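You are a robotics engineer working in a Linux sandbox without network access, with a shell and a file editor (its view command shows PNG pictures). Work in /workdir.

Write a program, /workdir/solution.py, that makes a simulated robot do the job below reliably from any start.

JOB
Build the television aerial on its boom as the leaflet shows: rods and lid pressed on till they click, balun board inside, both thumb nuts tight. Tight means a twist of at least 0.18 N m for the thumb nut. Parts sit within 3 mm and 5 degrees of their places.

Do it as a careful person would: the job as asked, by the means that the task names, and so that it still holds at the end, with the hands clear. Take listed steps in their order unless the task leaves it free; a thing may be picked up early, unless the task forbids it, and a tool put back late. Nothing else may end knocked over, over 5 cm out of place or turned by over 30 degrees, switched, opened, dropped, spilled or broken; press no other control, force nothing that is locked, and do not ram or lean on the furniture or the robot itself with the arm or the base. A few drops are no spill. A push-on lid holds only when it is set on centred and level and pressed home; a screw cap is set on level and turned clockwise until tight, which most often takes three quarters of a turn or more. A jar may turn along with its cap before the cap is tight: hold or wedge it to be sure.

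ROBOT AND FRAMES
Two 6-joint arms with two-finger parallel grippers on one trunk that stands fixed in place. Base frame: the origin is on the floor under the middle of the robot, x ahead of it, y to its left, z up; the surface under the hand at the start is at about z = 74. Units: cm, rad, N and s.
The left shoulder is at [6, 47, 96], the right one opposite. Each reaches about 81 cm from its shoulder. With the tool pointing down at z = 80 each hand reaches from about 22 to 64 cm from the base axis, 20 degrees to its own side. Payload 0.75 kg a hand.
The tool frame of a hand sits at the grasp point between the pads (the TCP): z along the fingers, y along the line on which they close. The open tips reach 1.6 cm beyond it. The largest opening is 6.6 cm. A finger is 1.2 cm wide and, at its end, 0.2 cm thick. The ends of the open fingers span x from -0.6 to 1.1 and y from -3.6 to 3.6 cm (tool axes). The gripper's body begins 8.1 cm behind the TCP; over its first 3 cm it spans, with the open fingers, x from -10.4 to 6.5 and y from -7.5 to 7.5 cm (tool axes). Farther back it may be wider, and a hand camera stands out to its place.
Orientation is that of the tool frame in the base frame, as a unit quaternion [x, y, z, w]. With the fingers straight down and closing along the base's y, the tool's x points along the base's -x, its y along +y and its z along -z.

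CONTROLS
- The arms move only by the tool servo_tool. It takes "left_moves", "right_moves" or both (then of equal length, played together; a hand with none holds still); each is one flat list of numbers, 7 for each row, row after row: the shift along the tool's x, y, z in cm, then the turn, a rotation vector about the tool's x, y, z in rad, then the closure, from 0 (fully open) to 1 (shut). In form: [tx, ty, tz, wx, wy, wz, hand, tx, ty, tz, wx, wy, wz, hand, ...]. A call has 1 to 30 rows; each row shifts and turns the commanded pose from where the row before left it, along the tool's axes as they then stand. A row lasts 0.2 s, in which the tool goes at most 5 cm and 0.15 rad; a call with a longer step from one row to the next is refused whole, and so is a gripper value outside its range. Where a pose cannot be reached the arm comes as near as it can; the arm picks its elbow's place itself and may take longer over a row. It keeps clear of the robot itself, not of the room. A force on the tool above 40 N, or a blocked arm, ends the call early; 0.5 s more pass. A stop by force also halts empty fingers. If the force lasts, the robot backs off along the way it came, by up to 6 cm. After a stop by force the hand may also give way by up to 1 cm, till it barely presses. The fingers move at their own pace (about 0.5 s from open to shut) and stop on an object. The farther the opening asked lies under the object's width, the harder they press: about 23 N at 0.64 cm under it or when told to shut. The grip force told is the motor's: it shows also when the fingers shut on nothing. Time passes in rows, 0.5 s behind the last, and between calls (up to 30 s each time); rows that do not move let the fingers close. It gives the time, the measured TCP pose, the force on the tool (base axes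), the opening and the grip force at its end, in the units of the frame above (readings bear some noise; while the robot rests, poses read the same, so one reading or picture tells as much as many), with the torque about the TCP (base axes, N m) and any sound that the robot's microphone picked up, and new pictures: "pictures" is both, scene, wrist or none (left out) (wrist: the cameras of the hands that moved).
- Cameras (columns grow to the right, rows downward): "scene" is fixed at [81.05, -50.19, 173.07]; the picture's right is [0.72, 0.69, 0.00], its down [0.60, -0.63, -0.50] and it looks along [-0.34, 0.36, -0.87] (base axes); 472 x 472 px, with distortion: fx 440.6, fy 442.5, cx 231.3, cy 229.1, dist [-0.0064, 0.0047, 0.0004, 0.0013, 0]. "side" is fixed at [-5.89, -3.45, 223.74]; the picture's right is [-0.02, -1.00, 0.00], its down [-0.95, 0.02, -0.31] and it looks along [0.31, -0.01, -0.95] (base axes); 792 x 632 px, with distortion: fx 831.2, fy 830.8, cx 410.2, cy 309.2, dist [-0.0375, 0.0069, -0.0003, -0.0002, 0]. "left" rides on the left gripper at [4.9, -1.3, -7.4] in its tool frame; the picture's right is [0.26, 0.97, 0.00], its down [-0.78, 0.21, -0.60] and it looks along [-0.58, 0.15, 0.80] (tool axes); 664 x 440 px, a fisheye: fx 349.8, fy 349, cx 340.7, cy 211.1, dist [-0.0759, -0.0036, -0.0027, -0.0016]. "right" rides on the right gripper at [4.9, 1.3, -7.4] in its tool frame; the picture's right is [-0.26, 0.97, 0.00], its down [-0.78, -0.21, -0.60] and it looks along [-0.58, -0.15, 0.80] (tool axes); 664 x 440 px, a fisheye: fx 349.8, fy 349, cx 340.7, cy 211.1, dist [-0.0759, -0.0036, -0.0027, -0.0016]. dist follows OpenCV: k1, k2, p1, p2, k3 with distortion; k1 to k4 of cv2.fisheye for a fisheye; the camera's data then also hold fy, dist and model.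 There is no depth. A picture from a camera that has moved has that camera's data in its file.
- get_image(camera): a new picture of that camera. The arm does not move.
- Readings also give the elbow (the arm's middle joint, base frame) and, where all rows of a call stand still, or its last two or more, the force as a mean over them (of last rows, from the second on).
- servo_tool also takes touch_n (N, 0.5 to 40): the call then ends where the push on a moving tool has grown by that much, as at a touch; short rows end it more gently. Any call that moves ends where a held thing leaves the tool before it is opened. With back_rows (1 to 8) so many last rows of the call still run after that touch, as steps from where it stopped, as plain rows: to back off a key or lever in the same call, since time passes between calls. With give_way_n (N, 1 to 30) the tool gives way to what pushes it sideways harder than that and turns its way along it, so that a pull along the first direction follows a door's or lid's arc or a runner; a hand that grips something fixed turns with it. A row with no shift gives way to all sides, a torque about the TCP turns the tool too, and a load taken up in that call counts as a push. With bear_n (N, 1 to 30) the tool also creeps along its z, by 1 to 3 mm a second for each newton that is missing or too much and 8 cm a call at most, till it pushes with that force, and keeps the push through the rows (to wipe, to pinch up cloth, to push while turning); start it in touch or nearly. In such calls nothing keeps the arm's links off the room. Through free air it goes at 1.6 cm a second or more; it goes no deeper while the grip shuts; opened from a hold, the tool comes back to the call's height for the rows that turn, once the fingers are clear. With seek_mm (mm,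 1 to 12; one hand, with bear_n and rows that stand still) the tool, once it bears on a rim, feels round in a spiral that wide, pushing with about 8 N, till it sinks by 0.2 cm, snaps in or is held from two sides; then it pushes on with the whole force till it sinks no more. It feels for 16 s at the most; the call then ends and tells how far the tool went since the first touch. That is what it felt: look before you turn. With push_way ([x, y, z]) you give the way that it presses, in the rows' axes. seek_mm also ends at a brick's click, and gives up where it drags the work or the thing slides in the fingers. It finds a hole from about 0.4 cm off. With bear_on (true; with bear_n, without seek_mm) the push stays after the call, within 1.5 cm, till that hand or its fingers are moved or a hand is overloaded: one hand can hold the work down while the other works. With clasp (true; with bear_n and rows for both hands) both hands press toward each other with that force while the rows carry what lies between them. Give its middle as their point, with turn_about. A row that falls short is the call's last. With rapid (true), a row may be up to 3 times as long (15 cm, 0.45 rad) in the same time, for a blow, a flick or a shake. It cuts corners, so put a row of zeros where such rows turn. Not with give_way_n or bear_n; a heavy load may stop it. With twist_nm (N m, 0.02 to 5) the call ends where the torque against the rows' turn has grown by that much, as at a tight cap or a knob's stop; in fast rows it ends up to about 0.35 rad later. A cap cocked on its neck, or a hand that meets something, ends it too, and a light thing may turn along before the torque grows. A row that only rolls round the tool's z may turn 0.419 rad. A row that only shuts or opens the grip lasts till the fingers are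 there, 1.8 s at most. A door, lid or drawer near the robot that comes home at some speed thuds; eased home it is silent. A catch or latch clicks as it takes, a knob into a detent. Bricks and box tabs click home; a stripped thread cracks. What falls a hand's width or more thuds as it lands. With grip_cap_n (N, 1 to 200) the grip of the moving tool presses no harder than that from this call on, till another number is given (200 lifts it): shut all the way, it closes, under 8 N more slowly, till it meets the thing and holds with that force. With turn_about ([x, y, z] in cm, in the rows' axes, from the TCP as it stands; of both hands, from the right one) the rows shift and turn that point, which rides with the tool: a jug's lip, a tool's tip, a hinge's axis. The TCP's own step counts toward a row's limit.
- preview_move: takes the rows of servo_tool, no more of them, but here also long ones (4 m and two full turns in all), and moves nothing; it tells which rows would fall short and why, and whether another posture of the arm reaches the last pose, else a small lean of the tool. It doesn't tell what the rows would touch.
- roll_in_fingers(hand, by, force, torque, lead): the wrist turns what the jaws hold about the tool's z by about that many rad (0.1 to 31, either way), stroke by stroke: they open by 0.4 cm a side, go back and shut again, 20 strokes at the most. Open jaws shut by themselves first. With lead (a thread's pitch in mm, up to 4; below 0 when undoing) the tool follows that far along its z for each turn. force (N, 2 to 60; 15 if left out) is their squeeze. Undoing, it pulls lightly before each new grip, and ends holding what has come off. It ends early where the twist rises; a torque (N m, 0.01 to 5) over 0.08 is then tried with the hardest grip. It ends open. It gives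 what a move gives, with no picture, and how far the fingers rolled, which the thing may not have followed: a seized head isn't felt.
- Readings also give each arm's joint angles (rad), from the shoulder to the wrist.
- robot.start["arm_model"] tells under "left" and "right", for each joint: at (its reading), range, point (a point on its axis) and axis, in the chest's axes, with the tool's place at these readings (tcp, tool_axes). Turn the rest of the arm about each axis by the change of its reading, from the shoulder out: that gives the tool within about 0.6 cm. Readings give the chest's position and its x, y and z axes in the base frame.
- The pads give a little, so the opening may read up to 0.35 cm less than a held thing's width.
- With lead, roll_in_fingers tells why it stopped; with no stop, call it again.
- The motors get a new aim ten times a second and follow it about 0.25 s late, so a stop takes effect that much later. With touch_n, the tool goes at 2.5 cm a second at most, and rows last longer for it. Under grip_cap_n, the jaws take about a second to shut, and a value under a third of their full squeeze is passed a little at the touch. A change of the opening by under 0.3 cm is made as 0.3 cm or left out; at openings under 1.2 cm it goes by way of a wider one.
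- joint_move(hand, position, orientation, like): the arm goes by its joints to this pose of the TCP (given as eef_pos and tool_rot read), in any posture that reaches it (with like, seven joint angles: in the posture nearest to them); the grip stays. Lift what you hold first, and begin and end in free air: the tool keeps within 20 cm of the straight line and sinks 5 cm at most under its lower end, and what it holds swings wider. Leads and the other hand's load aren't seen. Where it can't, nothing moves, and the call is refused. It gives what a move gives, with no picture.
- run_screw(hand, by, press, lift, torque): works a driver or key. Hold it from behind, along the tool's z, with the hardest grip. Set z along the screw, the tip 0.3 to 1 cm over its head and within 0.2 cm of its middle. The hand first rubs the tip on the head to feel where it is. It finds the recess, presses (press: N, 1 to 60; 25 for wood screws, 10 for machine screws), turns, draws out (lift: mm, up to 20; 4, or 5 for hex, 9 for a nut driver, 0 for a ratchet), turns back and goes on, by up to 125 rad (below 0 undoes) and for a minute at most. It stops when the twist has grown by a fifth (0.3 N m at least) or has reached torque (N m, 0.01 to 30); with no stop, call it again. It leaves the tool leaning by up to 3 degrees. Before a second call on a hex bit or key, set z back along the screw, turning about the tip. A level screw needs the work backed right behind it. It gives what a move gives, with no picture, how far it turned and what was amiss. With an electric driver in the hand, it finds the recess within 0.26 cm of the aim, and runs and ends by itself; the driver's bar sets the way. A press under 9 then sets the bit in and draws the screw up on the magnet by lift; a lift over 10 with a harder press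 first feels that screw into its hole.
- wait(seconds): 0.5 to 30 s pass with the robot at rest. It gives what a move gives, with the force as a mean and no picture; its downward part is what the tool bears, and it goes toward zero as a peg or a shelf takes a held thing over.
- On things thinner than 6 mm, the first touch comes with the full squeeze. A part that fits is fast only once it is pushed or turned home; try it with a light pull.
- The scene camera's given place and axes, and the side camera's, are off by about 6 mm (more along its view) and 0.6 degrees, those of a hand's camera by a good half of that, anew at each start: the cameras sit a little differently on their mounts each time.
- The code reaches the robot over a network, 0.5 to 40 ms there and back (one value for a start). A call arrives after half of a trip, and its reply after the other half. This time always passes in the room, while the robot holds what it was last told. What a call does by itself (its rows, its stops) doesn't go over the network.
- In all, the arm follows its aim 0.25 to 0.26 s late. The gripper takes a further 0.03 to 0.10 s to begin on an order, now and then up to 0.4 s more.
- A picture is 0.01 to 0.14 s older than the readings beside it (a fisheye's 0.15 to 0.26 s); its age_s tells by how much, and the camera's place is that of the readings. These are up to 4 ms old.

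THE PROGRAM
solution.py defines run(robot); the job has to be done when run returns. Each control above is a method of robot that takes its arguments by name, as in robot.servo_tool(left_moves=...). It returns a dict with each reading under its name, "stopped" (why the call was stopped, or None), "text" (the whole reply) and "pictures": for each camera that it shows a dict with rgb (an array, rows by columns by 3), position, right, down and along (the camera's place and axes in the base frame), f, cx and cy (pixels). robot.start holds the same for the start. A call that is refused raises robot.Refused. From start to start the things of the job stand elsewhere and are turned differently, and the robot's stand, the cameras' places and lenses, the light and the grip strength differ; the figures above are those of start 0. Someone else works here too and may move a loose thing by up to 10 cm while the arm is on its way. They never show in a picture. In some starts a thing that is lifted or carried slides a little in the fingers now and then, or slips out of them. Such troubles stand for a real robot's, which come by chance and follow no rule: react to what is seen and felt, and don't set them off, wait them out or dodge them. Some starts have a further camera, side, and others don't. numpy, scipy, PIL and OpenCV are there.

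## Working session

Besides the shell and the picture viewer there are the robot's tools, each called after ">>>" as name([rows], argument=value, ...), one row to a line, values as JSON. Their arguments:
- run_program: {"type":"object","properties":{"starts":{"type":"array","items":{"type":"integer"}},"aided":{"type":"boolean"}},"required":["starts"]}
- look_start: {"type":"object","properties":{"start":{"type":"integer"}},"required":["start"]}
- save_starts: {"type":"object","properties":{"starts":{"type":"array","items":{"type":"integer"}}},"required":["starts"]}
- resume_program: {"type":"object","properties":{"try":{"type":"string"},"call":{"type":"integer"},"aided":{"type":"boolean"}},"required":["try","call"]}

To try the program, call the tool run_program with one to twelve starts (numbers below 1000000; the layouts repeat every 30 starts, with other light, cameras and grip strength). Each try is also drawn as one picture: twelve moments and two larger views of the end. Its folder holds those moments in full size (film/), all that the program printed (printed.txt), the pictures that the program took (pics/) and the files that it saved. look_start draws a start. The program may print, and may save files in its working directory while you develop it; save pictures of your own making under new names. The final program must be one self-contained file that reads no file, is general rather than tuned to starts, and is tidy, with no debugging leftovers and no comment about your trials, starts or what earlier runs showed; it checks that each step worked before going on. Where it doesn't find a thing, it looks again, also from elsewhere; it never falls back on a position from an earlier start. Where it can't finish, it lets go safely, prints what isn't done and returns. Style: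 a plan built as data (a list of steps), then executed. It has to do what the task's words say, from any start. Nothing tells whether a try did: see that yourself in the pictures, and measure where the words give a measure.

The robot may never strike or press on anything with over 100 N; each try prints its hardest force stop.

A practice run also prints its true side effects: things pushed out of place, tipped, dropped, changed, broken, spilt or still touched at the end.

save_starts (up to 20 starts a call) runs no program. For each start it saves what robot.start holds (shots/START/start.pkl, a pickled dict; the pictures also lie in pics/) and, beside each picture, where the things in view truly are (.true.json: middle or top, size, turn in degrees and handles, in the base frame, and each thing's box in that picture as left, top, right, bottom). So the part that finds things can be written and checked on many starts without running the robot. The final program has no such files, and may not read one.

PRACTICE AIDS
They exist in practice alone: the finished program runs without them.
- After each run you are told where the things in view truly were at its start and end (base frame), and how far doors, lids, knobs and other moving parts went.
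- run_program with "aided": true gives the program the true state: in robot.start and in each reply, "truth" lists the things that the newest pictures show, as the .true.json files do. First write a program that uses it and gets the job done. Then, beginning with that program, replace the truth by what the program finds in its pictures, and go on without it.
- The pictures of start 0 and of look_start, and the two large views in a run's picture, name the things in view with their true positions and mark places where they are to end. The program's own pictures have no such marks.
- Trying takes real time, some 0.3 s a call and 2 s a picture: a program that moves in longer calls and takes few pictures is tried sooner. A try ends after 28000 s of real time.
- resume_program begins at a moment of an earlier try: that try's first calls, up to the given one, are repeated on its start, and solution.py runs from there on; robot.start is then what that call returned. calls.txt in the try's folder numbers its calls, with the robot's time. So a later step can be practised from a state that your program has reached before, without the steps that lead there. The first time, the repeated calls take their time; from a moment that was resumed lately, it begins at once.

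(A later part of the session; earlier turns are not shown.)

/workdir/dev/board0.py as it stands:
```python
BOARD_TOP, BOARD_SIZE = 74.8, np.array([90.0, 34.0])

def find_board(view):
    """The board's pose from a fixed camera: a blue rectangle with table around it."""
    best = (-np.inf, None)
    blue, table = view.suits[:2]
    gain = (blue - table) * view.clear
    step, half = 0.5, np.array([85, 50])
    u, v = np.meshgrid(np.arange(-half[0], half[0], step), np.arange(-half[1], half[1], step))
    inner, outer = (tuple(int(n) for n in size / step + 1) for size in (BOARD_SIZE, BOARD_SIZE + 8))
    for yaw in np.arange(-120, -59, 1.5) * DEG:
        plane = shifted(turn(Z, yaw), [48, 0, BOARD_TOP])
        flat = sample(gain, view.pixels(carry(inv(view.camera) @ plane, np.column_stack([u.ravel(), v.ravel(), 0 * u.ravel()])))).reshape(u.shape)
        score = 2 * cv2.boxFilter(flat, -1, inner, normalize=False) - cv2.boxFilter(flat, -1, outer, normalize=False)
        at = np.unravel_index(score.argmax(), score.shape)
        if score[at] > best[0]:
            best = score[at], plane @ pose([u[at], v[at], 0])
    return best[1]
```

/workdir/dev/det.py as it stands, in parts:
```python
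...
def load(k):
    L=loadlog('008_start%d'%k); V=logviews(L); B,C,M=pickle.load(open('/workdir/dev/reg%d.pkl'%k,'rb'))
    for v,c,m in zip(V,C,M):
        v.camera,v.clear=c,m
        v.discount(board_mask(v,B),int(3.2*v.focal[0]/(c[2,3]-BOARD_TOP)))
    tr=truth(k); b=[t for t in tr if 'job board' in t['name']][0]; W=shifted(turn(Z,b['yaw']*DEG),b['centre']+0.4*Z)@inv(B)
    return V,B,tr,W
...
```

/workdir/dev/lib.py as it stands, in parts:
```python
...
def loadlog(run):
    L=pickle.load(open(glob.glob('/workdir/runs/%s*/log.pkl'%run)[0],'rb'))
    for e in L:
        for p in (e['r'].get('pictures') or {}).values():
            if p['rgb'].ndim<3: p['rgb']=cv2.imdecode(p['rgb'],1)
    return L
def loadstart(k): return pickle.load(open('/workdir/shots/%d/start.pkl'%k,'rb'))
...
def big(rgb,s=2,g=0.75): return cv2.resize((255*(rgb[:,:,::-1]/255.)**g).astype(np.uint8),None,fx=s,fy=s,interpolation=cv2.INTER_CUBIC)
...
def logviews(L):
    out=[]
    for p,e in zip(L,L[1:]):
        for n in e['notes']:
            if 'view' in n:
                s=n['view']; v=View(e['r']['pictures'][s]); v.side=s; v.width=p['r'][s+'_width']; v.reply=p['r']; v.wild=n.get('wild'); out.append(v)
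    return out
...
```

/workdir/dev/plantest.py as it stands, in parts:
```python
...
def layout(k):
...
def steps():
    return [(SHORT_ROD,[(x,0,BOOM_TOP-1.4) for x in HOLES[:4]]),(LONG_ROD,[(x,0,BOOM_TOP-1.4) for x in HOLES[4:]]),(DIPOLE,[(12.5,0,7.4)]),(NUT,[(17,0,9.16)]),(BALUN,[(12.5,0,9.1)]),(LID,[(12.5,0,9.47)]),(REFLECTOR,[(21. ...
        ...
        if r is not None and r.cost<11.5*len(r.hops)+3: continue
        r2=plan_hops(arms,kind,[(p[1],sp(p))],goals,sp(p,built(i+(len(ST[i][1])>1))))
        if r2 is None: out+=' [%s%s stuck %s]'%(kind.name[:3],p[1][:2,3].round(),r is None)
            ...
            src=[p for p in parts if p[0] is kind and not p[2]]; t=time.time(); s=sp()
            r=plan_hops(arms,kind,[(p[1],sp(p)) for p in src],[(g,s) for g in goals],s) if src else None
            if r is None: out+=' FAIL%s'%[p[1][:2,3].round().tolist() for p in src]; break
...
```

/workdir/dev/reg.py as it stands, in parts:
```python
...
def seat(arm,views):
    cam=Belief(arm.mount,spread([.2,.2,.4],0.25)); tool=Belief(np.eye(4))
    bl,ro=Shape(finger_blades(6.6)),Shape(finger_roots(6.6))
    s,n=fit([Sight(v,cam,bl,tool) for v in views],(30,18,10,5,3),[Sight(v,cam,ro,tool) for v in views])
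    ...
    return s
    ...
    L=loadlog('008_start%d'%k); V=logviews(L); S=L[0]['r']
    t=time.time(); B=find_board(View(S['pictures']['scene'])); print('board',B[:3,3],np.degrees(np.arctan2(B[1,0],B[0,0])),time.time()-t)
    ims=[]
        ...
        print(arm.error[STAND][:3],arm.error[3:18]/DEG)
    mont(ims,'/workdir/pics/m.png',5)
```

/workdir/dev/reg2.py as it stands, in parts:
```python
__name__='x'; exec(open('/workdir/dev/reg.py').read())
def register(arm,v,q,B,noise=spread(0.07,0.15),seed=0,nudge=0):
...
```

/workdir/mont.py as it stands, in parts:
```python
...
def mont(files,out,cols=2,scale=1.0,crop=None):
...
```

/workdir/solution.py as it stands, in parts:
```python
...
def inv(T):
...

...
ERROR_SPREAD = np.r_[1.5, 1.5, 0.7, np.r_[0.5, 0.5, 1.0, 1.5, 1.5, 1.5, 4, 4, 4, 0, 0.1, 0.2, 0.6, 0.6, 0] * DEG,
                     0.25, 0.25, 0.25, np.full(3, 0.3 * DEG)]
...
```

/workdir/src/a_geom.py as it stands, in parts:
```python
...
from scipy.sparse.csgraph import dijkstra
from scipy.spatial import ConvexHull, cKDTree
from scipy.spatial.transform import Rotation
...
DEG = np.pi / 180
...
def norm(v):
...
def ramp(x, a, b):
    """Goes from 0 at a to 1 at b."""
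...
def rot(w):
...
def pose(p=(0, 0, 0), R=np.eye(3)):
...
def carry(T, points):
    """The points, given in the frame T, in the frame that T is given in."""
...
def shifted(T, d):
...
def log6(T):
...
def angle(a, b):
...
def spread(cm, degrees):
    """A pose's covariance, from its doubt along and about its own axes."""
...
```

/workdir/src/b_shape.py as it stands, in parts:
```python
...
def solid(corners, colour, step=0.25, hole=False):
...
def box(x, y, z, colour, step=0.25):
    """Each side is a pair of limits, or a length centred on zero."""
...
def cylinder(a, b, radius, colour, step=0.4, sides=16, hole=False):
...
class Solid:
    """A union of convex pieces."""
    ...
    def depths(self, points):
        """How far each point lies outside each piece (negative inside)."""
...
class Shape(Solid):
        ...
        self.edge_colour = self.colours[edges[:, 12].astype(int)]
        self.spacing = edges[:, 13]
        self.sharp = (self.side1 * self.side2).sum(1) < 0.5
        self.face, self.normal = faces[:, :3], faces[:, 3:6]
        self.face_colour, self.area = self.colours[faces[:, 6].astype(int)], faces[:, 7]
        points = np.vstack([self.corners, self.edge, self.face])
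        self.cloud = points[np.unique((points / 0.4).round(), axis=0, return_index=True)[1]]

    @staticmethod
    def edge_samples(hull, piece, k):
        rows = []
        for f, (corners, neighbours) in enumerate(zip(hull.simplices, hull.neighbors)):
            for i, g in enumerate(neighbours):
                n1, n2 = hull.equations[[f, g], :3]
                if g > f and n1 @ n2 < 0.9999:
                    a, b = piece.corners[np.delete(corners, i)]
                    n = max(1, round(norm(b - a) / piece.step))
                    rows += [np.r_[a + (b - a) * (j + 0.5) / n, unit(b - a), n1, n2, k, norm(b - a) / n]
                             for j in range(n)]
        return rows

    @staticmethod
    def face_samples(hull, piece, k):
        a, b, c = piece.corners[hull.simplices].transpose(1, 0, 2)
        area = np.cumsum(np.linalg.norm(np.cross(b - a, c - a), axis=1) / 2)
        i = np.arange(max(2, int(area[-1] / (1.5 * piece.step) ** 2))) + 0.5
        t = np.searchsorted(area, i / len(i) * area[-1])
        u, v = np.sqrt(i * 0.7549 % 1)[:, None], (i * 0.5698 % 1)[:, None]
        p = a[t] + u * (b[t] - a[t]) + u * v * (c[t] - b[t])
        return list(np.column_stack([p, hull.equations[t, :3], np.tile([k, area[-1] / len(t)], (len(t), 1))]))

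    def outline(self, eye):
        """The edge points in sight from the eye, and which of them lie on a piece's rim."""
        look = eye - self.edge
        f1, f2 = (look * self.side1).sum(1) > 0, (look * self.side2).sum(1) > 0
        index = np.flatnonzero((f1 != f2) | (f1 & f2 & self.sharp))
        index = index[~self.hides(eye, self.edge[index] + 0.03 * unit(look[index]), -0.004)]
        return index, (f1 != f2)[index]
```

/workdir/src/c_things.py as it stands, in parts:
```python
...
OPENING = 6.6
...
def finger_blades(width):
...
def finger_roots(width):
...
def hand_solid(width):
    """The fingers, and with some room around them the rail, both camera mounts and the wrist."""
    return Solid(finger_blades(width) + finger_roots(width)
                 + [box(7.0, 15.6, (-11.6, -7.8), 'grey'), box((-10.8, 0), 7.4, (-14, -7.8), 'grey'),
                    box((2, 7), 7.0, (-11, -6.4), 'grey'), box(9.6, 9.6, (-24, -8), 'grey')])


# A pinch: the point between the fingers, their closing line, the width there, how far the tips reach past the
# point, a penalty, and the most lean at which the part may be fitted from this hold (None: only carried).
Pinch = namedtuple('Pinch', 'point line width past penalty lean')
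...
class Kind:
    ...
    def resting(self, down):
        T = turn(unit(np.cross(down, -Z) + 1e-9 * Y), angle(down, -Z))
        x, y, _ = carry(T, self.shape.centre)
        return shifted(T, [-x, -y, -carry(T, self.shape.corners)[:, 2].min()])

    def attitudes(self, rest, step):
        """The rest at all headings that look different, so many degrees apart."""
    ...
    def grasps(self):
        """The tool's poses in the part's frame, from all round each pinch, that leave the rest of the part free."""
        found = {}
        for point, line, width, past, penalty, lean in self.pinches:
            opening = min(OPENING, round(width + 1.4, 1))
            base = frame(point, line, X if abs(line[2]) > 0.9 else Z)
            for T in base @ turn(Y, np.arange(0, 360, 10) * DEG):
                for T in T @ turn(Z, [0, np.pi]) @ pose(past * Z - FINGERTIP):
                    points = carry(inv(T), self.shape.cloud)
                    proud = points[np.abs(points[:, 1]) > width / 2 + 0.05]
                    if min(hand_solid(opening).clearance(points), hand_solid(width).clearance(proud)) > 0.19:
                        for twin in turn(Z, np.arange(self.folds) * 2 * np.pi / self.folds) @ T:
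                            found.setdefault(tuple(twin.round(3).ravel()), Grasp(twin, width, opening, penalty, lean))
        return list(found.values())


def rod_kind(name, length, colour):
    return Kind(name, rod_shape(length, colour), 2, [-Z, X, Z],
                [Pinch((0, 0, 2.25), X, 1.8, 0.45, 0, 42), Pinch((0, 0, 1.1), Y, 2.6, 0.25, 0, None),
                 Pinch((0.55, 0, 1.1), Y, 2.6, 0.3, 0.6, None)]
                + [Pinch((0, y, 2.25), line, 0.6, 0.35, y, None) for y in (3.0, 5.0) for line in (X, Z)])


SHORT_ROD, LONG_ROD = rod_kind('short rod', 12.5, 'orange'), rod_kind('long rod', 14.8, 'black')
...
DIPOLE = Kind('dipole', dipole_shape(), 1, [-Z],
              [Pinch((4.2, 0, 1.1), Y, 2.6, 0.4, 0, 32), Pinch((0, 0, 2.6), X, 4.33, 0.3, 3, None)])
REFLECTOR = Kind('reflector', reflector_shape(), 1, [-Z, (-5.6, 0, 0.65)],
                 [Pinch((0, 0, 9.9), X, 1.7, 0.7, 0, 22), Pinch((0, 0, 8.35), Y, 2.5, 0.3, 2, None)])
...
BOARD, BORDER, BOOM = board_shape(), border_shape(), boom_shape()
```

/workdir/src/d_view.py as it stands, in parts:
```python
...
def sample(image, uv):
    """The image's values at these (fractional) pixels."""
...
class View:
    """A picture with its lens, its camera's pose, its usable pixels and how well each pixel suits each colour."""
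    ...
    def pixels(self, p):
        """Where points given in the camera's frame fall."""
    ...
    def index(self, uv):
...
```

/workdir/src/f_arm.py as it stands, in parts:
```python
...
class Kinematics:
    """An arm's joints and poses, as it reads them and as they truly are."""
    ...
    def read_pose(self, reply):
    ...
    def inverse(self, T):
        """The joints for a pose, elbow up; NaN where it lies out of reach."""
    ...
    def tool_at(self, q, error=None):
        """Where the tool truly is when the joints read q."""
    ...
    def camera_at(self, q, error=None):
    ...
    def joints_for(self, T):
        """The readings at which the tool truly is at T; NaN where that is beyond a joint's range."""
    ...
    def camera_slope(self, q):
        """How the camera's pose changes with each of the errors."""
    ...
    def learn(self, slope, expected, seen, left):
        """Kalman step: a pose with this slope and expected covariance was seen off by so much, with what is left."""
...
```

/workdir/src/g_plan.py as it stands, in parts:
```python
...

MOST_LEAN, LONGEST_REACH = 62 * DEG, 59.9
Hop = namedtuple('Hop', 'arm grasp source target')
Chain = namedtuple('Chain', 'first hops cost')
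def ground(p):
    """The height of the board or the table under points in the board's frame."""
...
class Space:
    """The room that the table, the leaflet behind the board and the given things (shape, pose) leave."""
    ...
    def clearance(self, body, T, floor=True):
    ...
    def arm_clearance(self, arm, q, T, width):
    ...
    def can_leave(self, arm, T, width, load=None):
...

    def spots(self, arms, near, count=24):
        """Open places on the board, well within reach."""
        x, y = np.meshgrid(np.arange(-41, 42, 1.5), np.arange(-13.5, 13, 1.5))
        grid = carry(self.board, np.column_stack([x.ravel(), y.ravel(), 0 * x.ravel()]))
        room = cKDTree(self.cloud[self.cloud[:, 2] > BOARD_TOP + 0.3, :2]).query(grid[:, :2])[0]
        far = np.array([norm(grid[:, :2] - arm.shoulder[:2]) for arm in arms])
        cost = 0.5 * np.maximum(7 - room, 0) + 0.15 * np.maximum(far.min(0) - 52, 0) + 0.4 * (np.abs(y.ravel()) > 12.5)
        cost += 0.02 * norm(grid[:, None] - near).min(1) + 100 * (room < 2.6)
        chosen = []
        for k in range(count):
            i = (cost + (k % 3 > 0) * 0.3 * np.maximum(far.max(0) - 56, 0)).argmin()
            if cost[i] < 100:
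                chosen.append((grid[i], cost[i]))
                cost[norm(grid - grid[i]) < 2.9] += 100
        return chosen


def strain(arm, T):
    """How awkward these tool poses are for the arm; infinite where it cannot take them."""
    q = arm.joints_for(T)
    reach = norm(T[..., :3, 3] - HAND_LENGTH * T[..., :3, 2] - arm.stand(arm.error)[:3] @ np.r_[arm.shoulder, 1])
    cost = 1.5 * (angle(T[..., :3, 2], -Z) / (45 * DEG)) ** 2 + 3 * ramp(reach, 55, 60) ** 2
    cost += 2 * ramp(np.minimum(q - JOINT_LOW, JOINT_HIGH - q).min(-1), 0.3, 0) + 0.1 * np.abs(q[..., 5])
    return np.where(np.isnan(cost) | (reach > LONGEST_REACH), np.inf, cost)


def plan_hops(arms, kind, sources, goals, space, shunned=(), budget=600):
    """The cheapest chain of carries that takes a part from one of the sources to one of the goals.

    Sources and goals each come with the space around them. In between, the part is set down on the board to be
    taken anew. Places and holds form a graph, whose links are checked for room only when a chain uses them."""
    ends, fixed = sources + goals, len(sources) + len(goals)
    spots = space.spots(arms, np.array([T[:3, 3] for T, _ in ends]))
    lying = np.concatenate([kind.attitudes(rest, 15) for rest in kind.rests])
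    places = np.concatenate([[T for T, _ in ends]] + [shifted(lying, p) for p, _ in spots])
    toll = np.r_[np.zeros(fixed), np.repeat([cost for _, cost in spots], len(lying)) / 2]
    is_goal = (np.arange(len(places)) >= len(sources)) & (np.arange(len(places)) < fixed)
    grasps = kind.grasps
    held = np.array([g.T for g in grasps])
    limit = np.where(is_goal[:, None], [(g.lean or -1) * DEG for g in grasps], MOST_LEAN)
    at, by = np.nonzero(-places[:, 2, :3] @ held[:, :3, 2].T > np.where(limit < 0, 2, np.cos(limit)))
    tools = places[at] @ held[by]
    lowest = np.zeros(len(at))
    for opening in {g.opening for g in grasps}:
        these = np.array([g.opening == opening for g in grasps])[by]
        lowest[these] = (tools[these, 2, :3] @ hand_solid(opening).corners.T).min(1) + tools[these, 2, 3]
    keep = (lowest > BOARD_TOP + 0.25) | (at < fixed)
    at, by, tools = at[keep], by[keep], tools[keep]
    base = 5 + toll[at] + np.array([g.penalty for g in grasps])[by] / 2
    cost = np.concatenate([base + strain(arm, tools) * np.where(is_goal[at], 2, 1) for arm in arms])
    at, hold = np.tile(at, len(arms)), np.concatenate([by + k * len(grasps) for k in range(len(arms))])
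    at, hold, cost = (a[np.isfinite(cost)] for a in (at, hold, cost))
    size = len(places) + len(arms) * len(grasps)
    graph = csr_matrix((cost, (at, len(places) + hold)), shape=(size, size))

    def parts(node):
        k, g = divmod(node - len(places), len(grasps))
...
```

```bash
cd /workdir && cat > /tmp/t.py <<'E'
__name__='x'; exec(open('/workdir/dev/reg.py').read())
L=loadlog('008_start0'); V=logviews(L); S=L[0]['r']; B,C,M=pickle.load(open('/workdir/dev/reg0.pkl','rb')); A={}
for s in('left','right'):
    arm=A[s]=Kinematics(S,s); W=[(v,c) for v,c in zip(V,C) if v.side==s]; seat(arm,[v for v,c in W if v.width>6.5][:4])
    for it in range(2):
        arm.doubt[:18,:18]=np.diag(ERROR_SPREAD[:18]**2); arm.doubt[:18,18:]=0; arm.doubt[18:,:18]=0
        for v,c in W:
            q=arm.inverse(arm.read_pose(v.reply)); sl=arm.camera_slope(q); arm.learn(sl,sl@arm.doubt@sl.T+spread(.1,.2),log6(inv(arm.camera_at(q))@c),np.zeros((6,6)))
G=[]
for p,e in zip(L,L[1:]):
    if any('gripper' in n for n in e['notes']):
        v=View(e['r']['pictures']['right']); v.camera=A['right'].camera_at(A['right'].inverse(A['right'].read_pose(p['r']))); T=A['left'].tool_at(A['left'].inverse(A['left'].read_pose(p['r']))); G.append((v,T,p['r']['left_width']))
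ims=[]
for v,T,w in G:
    eye=(inv(T)@v.camera)[:3,3]; a=np.arctan2(eye[1],eye[0]); print(eye.round(1),w)
    u=Y if abs(eye[0])>abs(eye[1]) else X
    g,z=np.meshgrid(np.arange(-13,13,.05),np.arange(-24,3,.05)); p=g[...,None]*u+z[...,None]*Z
    im=big(sample(v.rgb,v.pixels(carry(inv(v.camera)@T,p.reshape(-1,3)).reshape(p.shape))),1,0.5)
    for k in range(-12,13,2): cv2.line(im,(20*(k+13),0),(20*(k+13),540),(0,160,0) if k else (0,0,255),1)
    for k in range(-24,3,2): cv2.line(im,(0,20*(k+24)),(520,20*(k+24)),(0,160,0) if k%8 else (0,0,255),1)
    cv2.putText(im,'%s eye %s'%('y' if u is Y else 'x',eye.round()),(5,530),0,.6,(0,255,255),2); ims.append(im)
mont(ims,'/workdir/pics/m.png',3)
E
export OMP_NUM_THREADS=1; python3 /tmp/t.py
```

```text
[  5.4 -36.   -6.2] 6.6
[ 29.3 -21.8  -6.3] 6.6
[36.2  5.  -6.4] 6.6
[-5.5 36.2 -6.5] 6.6
[-36.1  -5.6  -6. ] 6.6
[36.1  5.2 -6.2] 2.59
```

View /workdir/pics/m.png

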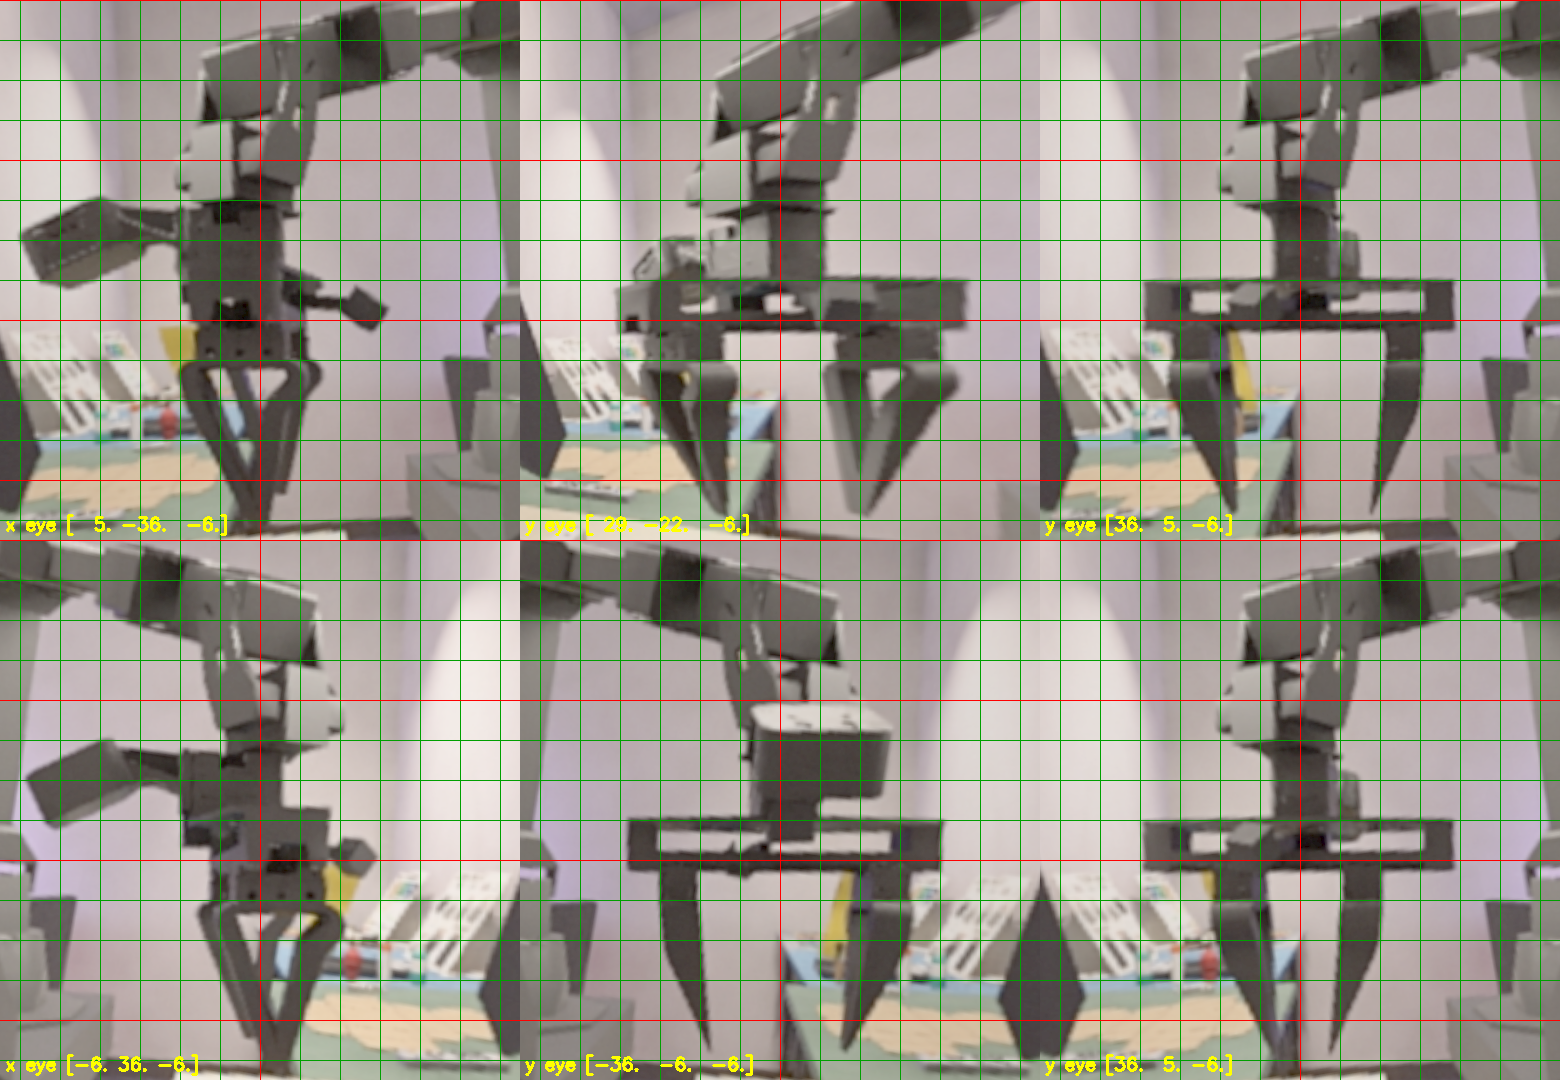

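```bash
cd /workdir && python3 - <<'E'
s=open('/workdir/src/c_things.py').read()
a=s.index("    return Solid(finger_blades(width)"); b=s.index("# A pinch:")
s=s[:a]+'''    mount = (-10.1, -9.1), (-12.5, -12.4), (-8.1, -14.7), (-3.5, -14), (-3.5, -9.1)
    return Solid(finger_blades(width) + finger_roots(width)
                 + [box((-3.1, 2.7), 16, (-10.6, -7.2), 'grey'), solid([(x, y, z) for x, z in mount for y in (-3, 3)], 'grey'),
                    box((2, 6.8), 6.4, (-10.8, -6.9), 'grey'), cylinder(-9 * Z, -23 * Z, 4.6, 'grey', sides=8)])


'''+s[b:]
s=s.replace("opening = min(OPENING, round(width + 1.4, 1))","opening = min(OPENING, round(width + (1.4 if width > 1 else 1.1), 1))")
s=s.replace("""                + [Pinch((0, y, 2.25), line, 0.6, 0.35, y, None) for y in (3.0, 5.0) for line in (X, Z)])""",
"""                + [Pinch((0, y, 2.25), rot(roll * DEG * Y) @ X, 0.6, 0.35, y + abs(np.sin(2 * roll * DEG)), None)
                   for y in (3.0, 5.0) for roll in range(0, 180, 15)])""")
open('/workdir/src/c_things.py','w').write(s)
s=open('/workdir/src/g_plan.py').read()
a=s.index("    def spots("); b=s.index("def strain(")
s=s[:a]+'''    @staticmethod
    def cells(p):
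        """The index of points (board's frame) in a map of the work area."""
        return tuple(np.clip(p[..., k] / 0.5 + n / 2 + 0.5, 0, n - 1).astype(int) for k, n in enumerate(MAP_SIZE))

    @functools.cached_property
    def heights(self):
        p, heights = carry(self.back, self.cloud), np.zeros(MAP_SIZE, np.float32)
        np.maximum.at(heights, self.cells(p), p[:, 2])
        return cv2.dilate(heights, np.ones((3, 3), np.uint8))

    def overhead(self, points, T):
        """How high the lowest of the points, carried by each pose, lies above whatever is under it."""
        p = carry((self.back @ T).astype(np.float32), points)
        return (p[..., 2] - self.heights[self.cells(p)]).min(-1)

    def open_places(self, kind, arms, near, count=24):
        """Poses in which the part could lie on the board, clear of things and well within reach, with their costs."""
        x, y = (a.ravel() for a in np.meshgrid(np.arange(-40.5, 41, 1.5), np.arange(-13.5, 13, 1.5)))
        grid = np.column_stack([x, y, 0 * x])
        lying = np.concatenate([kind.attitudes(rest, 15) for rest in kind.rests])
        distance = 0.5 * cv2.distanceTransform((self.heights < 0.3).astype(np.uint8), cv2.DIST_L2, 5)
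        outline = carry(lying, kind.shape.cloud[np.unique((kind.shape.cloud / 2.5).round(), axis=0, return_index=True)[1]])
        room = distance[self.cells(grid[:, None, None] + outline)].min(-1)
        far = np.array([norm(carry(self.board, grid)[:, :2] - arm.shoulder[:2]) for arm in arms])
        cost = 0.4 * np.maximum(6.5 - distance[self.cells(grid)], 0) + 0.15 * np.maximum(far.min(0) - 52, 0)
        cost += 0.02 * norm(grid[:, None] - carry(self.back, near)).min(1) + 0.4 * (np.abs(y) > 12.5)
        cost = cost + 100 * (room.max(1) < 1.3)
        places, costs = [np.zeros((0, 4, 4))], [[]]
        for k in range(count):
            i = (cost + (k % 3 > 0) * 0.3 * np.maximum(far.max(0) - 56, 0)).argmin()
            if cost[i] < 100:
                fits = room[i] >= 1.3
                places.append(self.board @ shifted(lying[fits], grid[i]))
                costs.append(cost[i] + 1.5 * ramp(room[i, fits], 3, 1.3))
                cost[norm(grid - grid[i]) < 2.9] += 100
        return np.concatenate(places), np.concatenate(costs)


'''+s[b:]
s=s.replace("MOST_LEAN, LONGEST_REACH = 62 * DEG, 59.9\n","MOST_LEAN, LONGEST_REACH, MAP_SIZE = 62 * DEG, 59.9, (260, 140)\n")
a=s.index("    spots = space.spots("); b=s.index("    base = 5 + toll")
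s=s[:a]+'''    places, toll = space.open_places(kind, arms, np.array([T[:3, 3] for T, _ in ends]))
    places, toll = np.concatenate([[T for T, _ in ends], places]), np.r_[np.zeros(fixed), toll / 2]
    is_goal = (np.arange(len(places)) >= len(sources)) & (np.arange(len(places)) < fixed)
    grasps = useful_grasps(arms, kind, sources)
    held = np.array([g.T for g in grasps])
    limit = np.where(is_goal[:, None], [(g.lean or -1) * DEG for g in grasps], MOST_LEAN)
    at, by = np.nonzero(-places[:, 2, :3] @ held[:, :3, 2].T > np.where(limit < 0, 2, np.cos(limit)))
    tools, keep = places[at] @ held[by], at < fixed
    for opening in {g.opening for g in grasps}:
        these = np.array([g.opening == opening for g in grasps])[by]
        keep[these] |= space.overhead(hand_solid(opening).corners, tools[these]) > 0.25
    at, by, tools = at[keep], by[keep], tools[keep]
'''+s[b:]
s=s.replace('''def plan_hops(''','''def useful_grasps(arms, kind, sources, most=24):
    """The good holds, and of the makeshift ones the few best that can be had where the parts lie."""
    makeshift, found = [g for g in kind.grasps if g.penalty >= 3], []
    for (P, around), arm in itertools.product(sources if makeshift else [], arms):
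        tools = P @ np.array([g.T for g in makeshift])
        cost = strain(arm, tools) + [g.penalty for g in makeshift] + np.where(angle(tools[:, :3, 2], -Z) < MOST_LEAN, 0, np.inf)
        usable = (makeshift[i] for i in cost.argsort()[:np.isfinite(cost).sum()]
                  if around.clearance(hand_solid(makeshift[i].opening), tools[i]) > 0.2)
        found += itertools.islice(usable, most // len(sources))
    return [g for g in kind.grasps if g.penalty < 3] + found


def plan_hops(''')
open('/workdir/src/g_plan.py','w').write(s)
s=open('/workdir/src/a_geom.py').read().replace(", cKDTree","")
open('/workdir/src/a_geom.py','w').write(s)
E
export OMP_NUM_THREADS=1; (python3 dev/plantest.py $(seq 0 14) > /tmp/a.txt &  python3 dev/plantest.py $(seq 15 29) > /tmp/b.txt; wait); cat /tmp/a.txt /tmp/b.txt | python3 -c "
import sys,re
for l in sys.stdin:
    print(l.split('|')[0][:150], re.findall(r'\|(\w+)[^|]*(FAIL[^|]*)',l))"
```

```text
[('reflector', 42, 1761), ('dipole', 57, 1204), ('lid', 144, 568), ('balun board', 220, 217), ('thumb nut', 432, 203), ('short rod', 592, 349), ('long []
0 hops 28 14s  [thu R11] [lon L22] [lon[59. -4.] stuck True] [thu[ 35. -12.] stuck True] [dip[56. 35.] stuck True] 10s  [('lon', 'FAIL[[59.0, -4.0]] '), ('dip', 'FAIL[[56.0, 35.0]] ')]
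1 hops 34 15s  [lon L44] [lon R22] [thu R00] [dip[50. 38.] stuck False] 10s  []
2 hops 30 22s  [lon L11] [dip[50. 38.] stuck True] [sho[ 49. -43.] stuck True] 14s  [('sho', 'FAIL[[49.0, -43.0]] ')]
3 hops 32 16s  [thu R00] [lon R33] [dip[50. 25.] stuck True] 10s  []
4 hops 32 19s  [thu[ 25. -27.] stuck False] [lon R33] [dip[50. 28.] stuck True] 11s  [('dip', 'FAIL[[50.0, 28.0]] ')]
5 hops 29 15s  [lon L11] [dip[52. 24.] stuck True] [thu R00] 10s  [('dip', 'FAIL[[52.0, 24.0]] ')]
6 hops 23 13s  [lon[65. 18.] stuck True] [lon[62. 12.] stuck True] [bal L11] [dip[56. 34.] stuck True] 8s  [('lon', 'FAIL[[65.0, 18.0], [62.0, 12.0]] '), ('dip', 'FAIL[[56.0, 34.0]] ')]
7 hops 26 15s  [lon[65. 12.] stuck True] [lon[65. -6.] stuck True] [sho L45] [dip[58. 29.] stuck True] 9s  [('lon', 'FAIL[[65.0, 12.0], [65.0, -6.0]] ')]
8 hops 29 16s  [dip[61. 33.] stuck True] [thu R22] [lon R11] 10s  [('dip', 'FAIL[[61.0, 33.0]] ')]
9 hops 31 17s  [lon[61.  1.] stuck True] [dip[53. 40.] stuck True] [thu L45] 9s  [('lon', 'FAIL[[61.0, 1.0]] ')]
10 hops 31 24s  [lon[ 66. -23.] stuck True] [dip[50. 38.] stuck True] [thu[ 43. -46.] stuck False] 15s  [('lon', 'FAIL[[66.0, -23.0]] ')]
11 hops 30 16s  [thu R00] [lon L00] [lon R11] [bal[51. 49.] stuck False] [dip[50. 38.] stuck False] 10s  [('dip', 'FAIL[[50.0, 38.0]] ')]
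12 hops 31 18s  [lon L11] [lon R00] [lon L11] [thu[ 39. -15.] stuck True] [sho[ 53. -42.] stuck False] [dip[50. 38.] stuck True] 11s  [('dip', 'FAIL[[50.0, 38.0]] ')]
13 hops 26 15s  [lon L11] [dip[51. 30.] stuck True] 10s  [('dip', 'FAIL[[51.0, 30.0]] ')]
14 hops 31 19s  [lon L44] [thu[ 37. -24.] stuck False] [lon L11] [dip[50. 38.] stuck True] [thu[ 43. -46.] stuck False] 12s  [('dip', 'FAIL[[50.0, 38.0]] ')]
[('reflector', 42, 1761), ('dipole', 57, 1204), ('lid', 144, 568), ('balun board', 220, 217), ('thumb nut', 432, 203), ('short rod', 592, 349), ('long []
15 hops 28 20s  [lon[67. 29.] stuck True] [lon L44] [dip[60. 39.] stuck True] [sho L45] 13s  [('lon', 'FAIL[[67.0, 29.0]] '), ('dip', 'FAIL[[60.0, 39.0]] ')]
16 hops 24 22s  [lon[65. 27.] stuck True] [lon[53. -0.] stuck True] [dip L22] 15s  [('lon', 'FAIL[[65.0, 27.0], [53.0, -0.0]] ')]
17 hops 30 16s  [lon[60. -0.] stuck True] [dip[50. 34.] stuck True] 10s  [('lon', 'FAIL[[60.0, -0.0]] ')]
18 hops 24 19s  [lon[ 61. -29.] stuck True] [lon[52. -1.] stuck True] [dip[50. 28.] stuck True] 12s  [('lon', 'FAIL[[52.0, -1.0], [61.0, -29.0]] ')]
19 hops 28 18s  [lon L44] [lon[56. -5.] stuck True] [dip[50. 24.] stuck False] 11s  [('lon', 'FAIL[[56.0, -5.0]] ')]
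20 hops 26 18s  [lon[67. 27.] stuck True] [lon L11] [thu[ 38. -22.] stuck False] [dip[50. 38.] stuck True] 11s  [('lon', 'FAIL[[67.0, 27.0]] '), ('dip', 'FAIL[[50.0, 38.0]] ')]
21 hops 29 19s  [lon L22] [sho L45] [thu[ 36. -27.] stuck False] [thu[37. -9.] stuck True] [lon[53.  2.] stuck True] [dip[51. 31.] stuck True] 13s  [('lon', 'FAIL[[53.0, 2.0]] '), ('thu', 'FAIL[[37.0, -9.0]]\n')]
22 hops 23 18s  [dip[60. 31.] stuck True] [thu R11] [lon[52.  3.] stuck True] 11s  [('lon', 'FAIL[[52.0, 3.0]] '), ('dip', 'FAIL[[60.0, 31.0]] ')]
23 hops 30 19s  [lon[54.  3.] stuck True] [dip[50. 38.] stuck True] 12s  [('lon', 'FAIL[[54.0, 3.0]] ')]
24 hops 33 20s  [thu[ 31. -31.] stuck False] [lon L22] [thu R33] [dip[56. 25.] stuck True] [lon R00] 13s  [('dip', 'FAIL[[56.0, 25.0]] ')]
25 hops 29 18s  [lon[ 68. -44.] stuck True] [lon R44] [lon L11] [dip[50. 28.] stuck True] 13s  [('lon', 'FAIL[[68.0, -44.0]] ')]
26 hops 29 21s  [lon[ 63. -28.] stuck True] [lon R11] [thu R00] [dip[50. 28.] stuck True] 12s  [('lon', 'FAIL[[63.0, -28.0]] ')]
27 hops 31 21s  [lon L33] [thu R00] [dip[53. 29.] stuck True] 12s  [('dip', 'FAIL[[53.0, 29.0]] ')]
28 hops 23 15s  [dip[59. 39.] stuck True] [lon[59.  5.] stuck True] 10s  [('lon', 'FAIL[[59.0, 5.0]] '), ('dip', 'FAIL[[59.0, 39.0]] ')]
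29 hops 27 20s  [thu[ 26. -26.] stuck True] [lon L22] [dip[51. 34.] stuck True] 12s  [('dip', 'FAIL[[51.0, 34.0]] '), ('thu', 'FAIL[[26.0, -26.0]]\n')]
```

```bash
cd /workdir && grep -n "roll" src/c_things.py | head; cat > /tmp/t2.py <<'E'
__name__='x'; exec(open('/workdir/dev/plantest.py').read())
import collections
print(collections.Counter((g.width,round(g.penalty,1)) for g in LONG_ROD.grasps))
print([(g.width,int(np.degrees(np.arctan2(-g.T[0,2],-g.T[2,2])))) for g in DIPOLE.grasps if g.T[2,2]<-0.4])
B,parts=layout(13); S=loadstart(13); arms=[Kinematics(S,s) for s in('left','right')]
p=[p for p in parts if p[0] is DIPOLE][0]; ST=steps(); built=[(kd.shape,B@pose(p)) for kd,ps in ST[:2] for p in ps]
sp=Space(B,[(BOOM,B)]+built+[(o[0].shape,o[1]) for o in parts if 'rod' not in o[0].name and o is not p])
pl,c=sp.open_places(DIPOLE,arms,np.array([p[1][:3,3]])); print(len(pl),np.unique(carry(inv(B)@pl,DIPOLE.shape.centre).round(1),axis=0)[:,:2].tolist())
E
export OMP_NUM_THREADS=1; python3 /tmp/t2.py
```

```text
145:                + [Pinch((0, y, 2.25), rot(roll * DEG * Y) @ X, 0.6, 0.35, y + abs(np.sin(2 * roll * DEG)), None)
146:                   for y in (3.0, 5.0) for roll in range(0, 180, 15)])
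Counter({(0.6, np.float64(5.5)): 108, (0.6, np.float64(5.0)): 102, (2.6, 0.6): 92, (0.6, np.float64(3.5)): 88, (0.6, np.float64(3.0)): 86, (1.8, 0): 72, (2.6, 0): 44})
[(2.6, -20), (2.6, -9), (2.6, -9), (2.6, 0), (2.6, 0), (2.6, 10), (2.6, 10), (2.6, 19), (2.6, 19), (2.6, 30), (2.6, 30), (2.6, 40), (2.6, 40), (2.6, 49), (2.6, 49), (2.6, 59), (2.6, 59), (4.33, 0), (4.33, 0), (4.33, 0), (4.33, 0), (4.33, 0), (4.33, 0)]
262 [[-40.5, 1.5], [-40.5, 4.5], [-40.5, 7.5], [-37.5, 1.5], [-37.5, 4.5], [-37.5, 7.5], [-34.5, 4.5], [-34.5, 7.5], [-33.0, -12.0], [-33.0, -9.0], [-33.0, -6.0], [-30.0, -12.0], [-30.0, -9.0], [-27.0, -13.5], [-27.0, -10.5], [-24.0, -12.0], [1.5, -13.5], [4.5, -13.5], [7.5, -13.5], [10.5, -13.5], [10.5, -10.5], [13.5, -12.0], [13.5, -9.0], [16.5, -12.0]]
```

```bash
cd /workdir && sed -i 's/base = frame(point, line, X if abs(line\[2\]) > 0.9 else Z)/base = frame(point, line, Z if abs(line[1]) > 0.9 else Y)/' src/c_things.py && cat >> /tmp/t2.py <<'E'
def why(kind,P,sp,arms):
    out={}
    for arm in arms:
        why=collections.Counter()
        for g in kind.grasps:
            T=P@g.T
            if angle(T[:3,2],-Z)>MOST_LEAN: continue
            if np.isinf(strain(arm,T)): why['reach']+=1; continue
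            q=arm.joints_for(T); h=hand_solid(g.opening); c=carry(sp.back@T,h.corners)
            if (c[:,2]-ground(c)).min()<0.2: why['ground']+=1; continue
            if sp.clearance(h,T)<0.2:
                d=h.depths((sp.cloud-T[:3,3])@T[:3,:3]); why['piece%d'%d.min(0).argmin() if d.min()<0.2 else 'leaflet']+=1; continue
            if sp.arm_clearance(arm,q,T,g.opening)<0.2: why['forearm']+=1; continue
            if not sp.can_leave(arm,T@pose(-2.5*Z),g.opening): why['leave']+=1; continue
            if not sp.can_leave(arm,T,g.width,(kind.shape,inv(g.T))): why['leave2']+=1; continue
            why['ok']+=1
        out[arm.side[0]]=dict(why)
    return out
if __name__=='x':
  print(why(DIPOLE,p[1],sp,arms)); print(why(DIPOLE,B@pose([12.5,0,7.4]),sp,arms))
  for P in pl[[i for i in range(len(pl)) if abs(carry(inv(B)@pl[i],DIPOLE.shape.centre)[0]-3)<2]][:10]: print(carry(inv(B),P[:3,3]).round(),P[:2,0].round(1),why(DIPOLE,P,sp,arms))
E
export OMP_NUM_THREADS=1; python3 /tmp/t2.py | tail -12
```

```text
Counter({(0.6, np.float64(5.5)): 422, (0.6, np.float64(5.9)): 418, (0.6, np.float64(3.9)): 342, (0.6, np.float64(3.5)): 340, (0.6, np.float64(5.0)): 210, (0.6, np.float64(6.0)): 204, (0.6, np.float64(4.0)): 176, (0.6, np.float64(3.0)): 174, (2.6, 0.6): 92, (1.8, 0): 72, (2.6, 0): 44})
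[(2.6, -20), (2.6, -9), (2.6, -9), (2.6, 0), (2.6, 0), (2.6, 10), (2.6, 10), (2.6, 19), (2.6, 19), (2.6, 30), (2.6, 30), (2.6, 40), (2.6, 40), (2.6, 49), (2.6, 49), (2.6, 59), (2.6, 59), (4.33, 0), (4.33, 0), (4.33, 0), (4.33, 0), (4.33, 0), (4.33, 0)]
262 [[-40.5, 1.5], [-40.5, 4.5], [-40.5, 7.5], [-37.5, 1.5], [-37.5, 4.5], [-37.5, 7.5], [-34.5, 4.5], [-34.5, 7.5], [-33.0, -12.0], [-33.0, -9.0], [-33.0, -6.0], [-30.0, -12.0], [-30.0, -9.0], [-27.0, -13.5], [-27.0, -10.5], [-24.0, -12.0], [1.5, -13.5], [4.5, -13.5], [7.5, -13.5], [10.5, -13.5], [10.5, -10.5], [13.5, -12.0], [13.5, -9.0], [16.5, -12.0]]
{'l': {'ok': 22, 'ground': 1}, 'r': {'reach': 23}}
{'l': {'reach': 23}, 'r': {'leave2': 18, 'piece5': 3, 'piece6': 2}}
[  2. -15.   0.] [1.  0.3] {'l': {'reach': 22, 'ok': 1}, 'r': {'ok': 7, 'piece4': 4, 'piece6': 4, 'piece5': 2, 'reach': 6}}
[  2. -15.   0.] [0.9 0.5] {'l': {'reach': 22, 'ok': 1}, 'r': {'ok': 7, 'piece4': 3, 'piece2': 2, 'piece6': 3, 'piece5': 2, 'reach': 6}}
[  5. -15.   0.] [1.  0.3] {'l': {'reach': 23}, 'r': {'ok': 8, 'piece6': 4, 'piece2': 1, 'piece4': 2, 'piece5': 2, 'piece7': 2, 'reach': 4}}
[  5. -15.   0.] [0.9 0.5] {'l': {'reach': 23}, 'r': {'ok': 6, 'piece2': 1, 'piece6': 4, 'piece4': 3, 'piece5': 2, 'reach': 6, 'piece3': 1}}
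[  6. -15.   0.] [0.7 0.7] {'l': {'reach': 23}, 'r': {'ok': 7, 'piece4': 3, 'reach': 11, 'piece5': 2}}
```

```bash
cd /workdir && python3 - <<'E'
s=open('/workdir/src/c_things.py').read()
s=s.replace("Pinch((0, 0, 2.6), X, 4.33, 0.3, 3, None)])","""Pinch((0, 2.35, 1.7), X, 5.0, 0.3, 1.5, None),
               Pinch((0, -2.35, 1.7), X, 5.0, 0.3, 1.5, None)])""").replace("[Pinch((4.2, 0, 1.1), Y, 2.6, 0.4, 0, 32), ","[Pinch((4.2, 0, 1.1), Y, 2.6, 0.4, 0, 32),\n               ")
s=s.replace("x, y, _ = carry(T, self.shape.centre)","x, y, _ = carry(T, self.shape.area @ self.shape.face / self.shape.area.sum())")
open('/workdir/src/c_things.py','w').write(s)
s=open('/workdir/src/g_plan.py').read()
s=s.replace("def open_places(self, kind, arms, near, count=24):","def open_places(self, kind, arms, near, count):")
s=s.replace("cost[norm(grid - grid[i]) < 2.9] += 100","cost[norm(grid - grid[i]) < (2.9 if count < 50 else 2)] += 100")
s=s.replace("def plan_hops(arms, kind, sources, goals, space, shunned=(), budget=600):","def plan_hops(arms, kind, sources, goals, space, shunned=(), spots=24, budget=400):")
s=s.replace("np.array([T[:3, 3] for T, _ in ends]))\n","np.array([T[:3, 3] for T, _ in ends]), spots)\n")
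s+='''

def plan_harder(*problem, **options):
    return plan_hops(*problem, **options) or plan_hops(*problem, **options, spots=80, budget=800)
'''
open('/workdir/src/g_plan.py','w').write(s)
s=open('/workdir/dev/plantest.py').read().replace("r2=plan_hops","r2=plan_harder").replace("r=plan_hops(arms,kind,[(p[1],sp(p)) for","r=plan_harder(arms,kind,[(p[1],sp(p)) for")
open('/workdir/dev/plantest.py','w').write(s)
E
cat > dev/pt.sh <<'E'
export OMP_NUM_THREADS=1; cd /workdir; (python3 dev/plantest.py $(seq 0 14) > /tmp/a.txt &  python3 dev/plantest.py $(seq 15 29) > /tmp/b.txt; wait); cat /tmp/a.txt /tmp/b.txt | python3 -c "
import sys,re
for l in sys.stdin:
    if 'hops' in l: print(l.split('|')[0][:150], re.findall(r'\|(\w+)[^|]*(FAIL[^|]*)',l))"
E
bash dev/pt.sh
```

```text
0 hops 30 18s  [thu R11] [lon L22] [lon[59. -4.] stuck True] [thu R00] [dip[56. 35.] stuck False] 12s  [('lon', 'FAIL[[59.0, -4.0]] ')]
1 hops 33 16s  [lon L33] [lon R22] [thu R00] 9s  []
2 hops 29 25s  [lon L00] [sho[ 49. -43.] stuck True] 15s  [('sho', 'FAIL[[49.0, -43.0]] ')]
3 hops 31 21s  [thu R00] [lon R22] [dip[50. 25.] stuck True] 12s  []
4 hops 36 24s  [thu R11] [lon R33] [dip[50. 28.] stuck False] 17s  []
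5 hops 32 19s  [lon L11] [dip[52. 24.] stuck False] [thu R00] 13s  []
6 hops 28 18s  [lon[62. 12.] stuck True] [bal L11] 10s  [('lon', 'FAIL[[62.0, 12.0]] ')]
7 hops 32 24s  [lon R66] [dip[58. 29.] stuck True] 13s  []
8 hops 29 20s  [dip[61. 33.] stuck True] [thu R22] [lon R11] 11s  [('dip', 'FAIL[[61.0, 33.0]] ')]
9 hops 30 21s  [lon[61.  1.] stuck True] [dip[53. 40.] stuck False] [thu L45] 11s  [('lon', 'FAIL[[61.0, 1.0]] ')]
10 hops 30 25s  [lon[ 66. -23.] stuck True] 15s  [('lon', 'FAIL[[66.0, -23.0]] ')]
11 hops 33 24s  [thu R00] [lon L00] [lon R11] [bal[51. 49.] stuck False] 17s  []
12 hops 33 26s  [lon L11] [lon R00] [lon L11] [thu L45] 18s  []
13 hops 29 17s  [lon R33] [lon L11] [dip[51. 30.] stuck False] 12s  []
14 hops 32 25s  [lon L44] [lon L11] 17s  []
15 hops 28 21s  [lon[67. 29.] stuck True] [lon L33] [dip[60. 39.] stuck True] [sho L45] 13s  [('lon', 'FAIL[[67.0, 29.0]] '), ('dip', 'FAIL[[60.0, 39.0]] ')]
16 hops 24 25s  [lon[65. 27.] stuck True] [lon[53. -0.] stuck True] 16s  [('lon', 'FAIL[[65.0, 27.0], [53.0, -0.0]] ')]
17 hops 32 23s  [dip[50. 34.] stuck True] 13s  []
18 hops 24 26s  [lon[ 61. -29.] stuck True] [lon[52. -1.] stuck True] [dip[50. 28.] stuck False] 16s  [('lon', 'FAIL[[52.0, -1.0], [61.0, -29.0]] ')]
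19 hops 28 23s  [lon L44] [lon[56. -5.] stuck True] 13s  [('lon', 'FAIL[[56.0, -5.0]] ')]
20 hops 29 22s  [lon[67. 27.] stuck True] [lon L11] [thu[ 38. -22.] stuck False] 12s  [('lon', 'FAIL[[67.0, 27.0]] ')]
21 hops 30 23s  [lon L22] [sho L45] [thu R00] [lon[53.  2.] stuck True] [dip[51. 31.] stuck False] 15s  [('lon', 'FAIL[[53.0, 2.0]] ')]
22 hops 23 23s  [dip[60. 31.] stuck True] [lon R22] [thu R44] [lon[52.  3.] stuck True] 14s  [('lon', 'FAIL[[52.0, 3.0]] '), ('dip', 'FAIL[[60.0, 31.0]] ')]
23 hops 29 20s  [lon[54.  3.] stuck True] 11s  [('lon', 'FAIL[[54.0, 3.0]] ')]
24 hops 35 23s  [thu R00] [lon R33] [lon L22] [thu R33] [dip[56. 25.] stuck False] [lon R00] 15s  []
25 hops 29 26s  [lon[ 68. -44.] stuck True] [lon R44] [lon L11] [dip[50. 28.] stuck False] 15s  [('lon', 'FAIL[[68.0, -44.0]] ')]
26 hops 30 31s  [lon[ 63. -28.] stuck True] [lon R11] [thu R00] [dip[50. 28.] stuck False] 19s  [('lon', 'FAIL[[63.0, -28.0]] ')]
27 hops 31 27s  [lon L44] [thu R00] [dip[53. 29.] stuck False] 15s  [('dip', 'FAIL[[53.0, 29.0]] ')]
28 hops 23 20s  [dip[59. 39.] stuck True] [lon[59.  5.] stuck True] 12s  [('lon', 'FAIL[[59.0, 5.0]] '), ('dip', 'FAIL[[59.0, 39.0]] ')]
29 hops 31 27s  [thu[ 26. -26.] stuck True] [lon L22] 17s  [('thu', 'FAIL[[26.0, -26.0]]\n')]
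```

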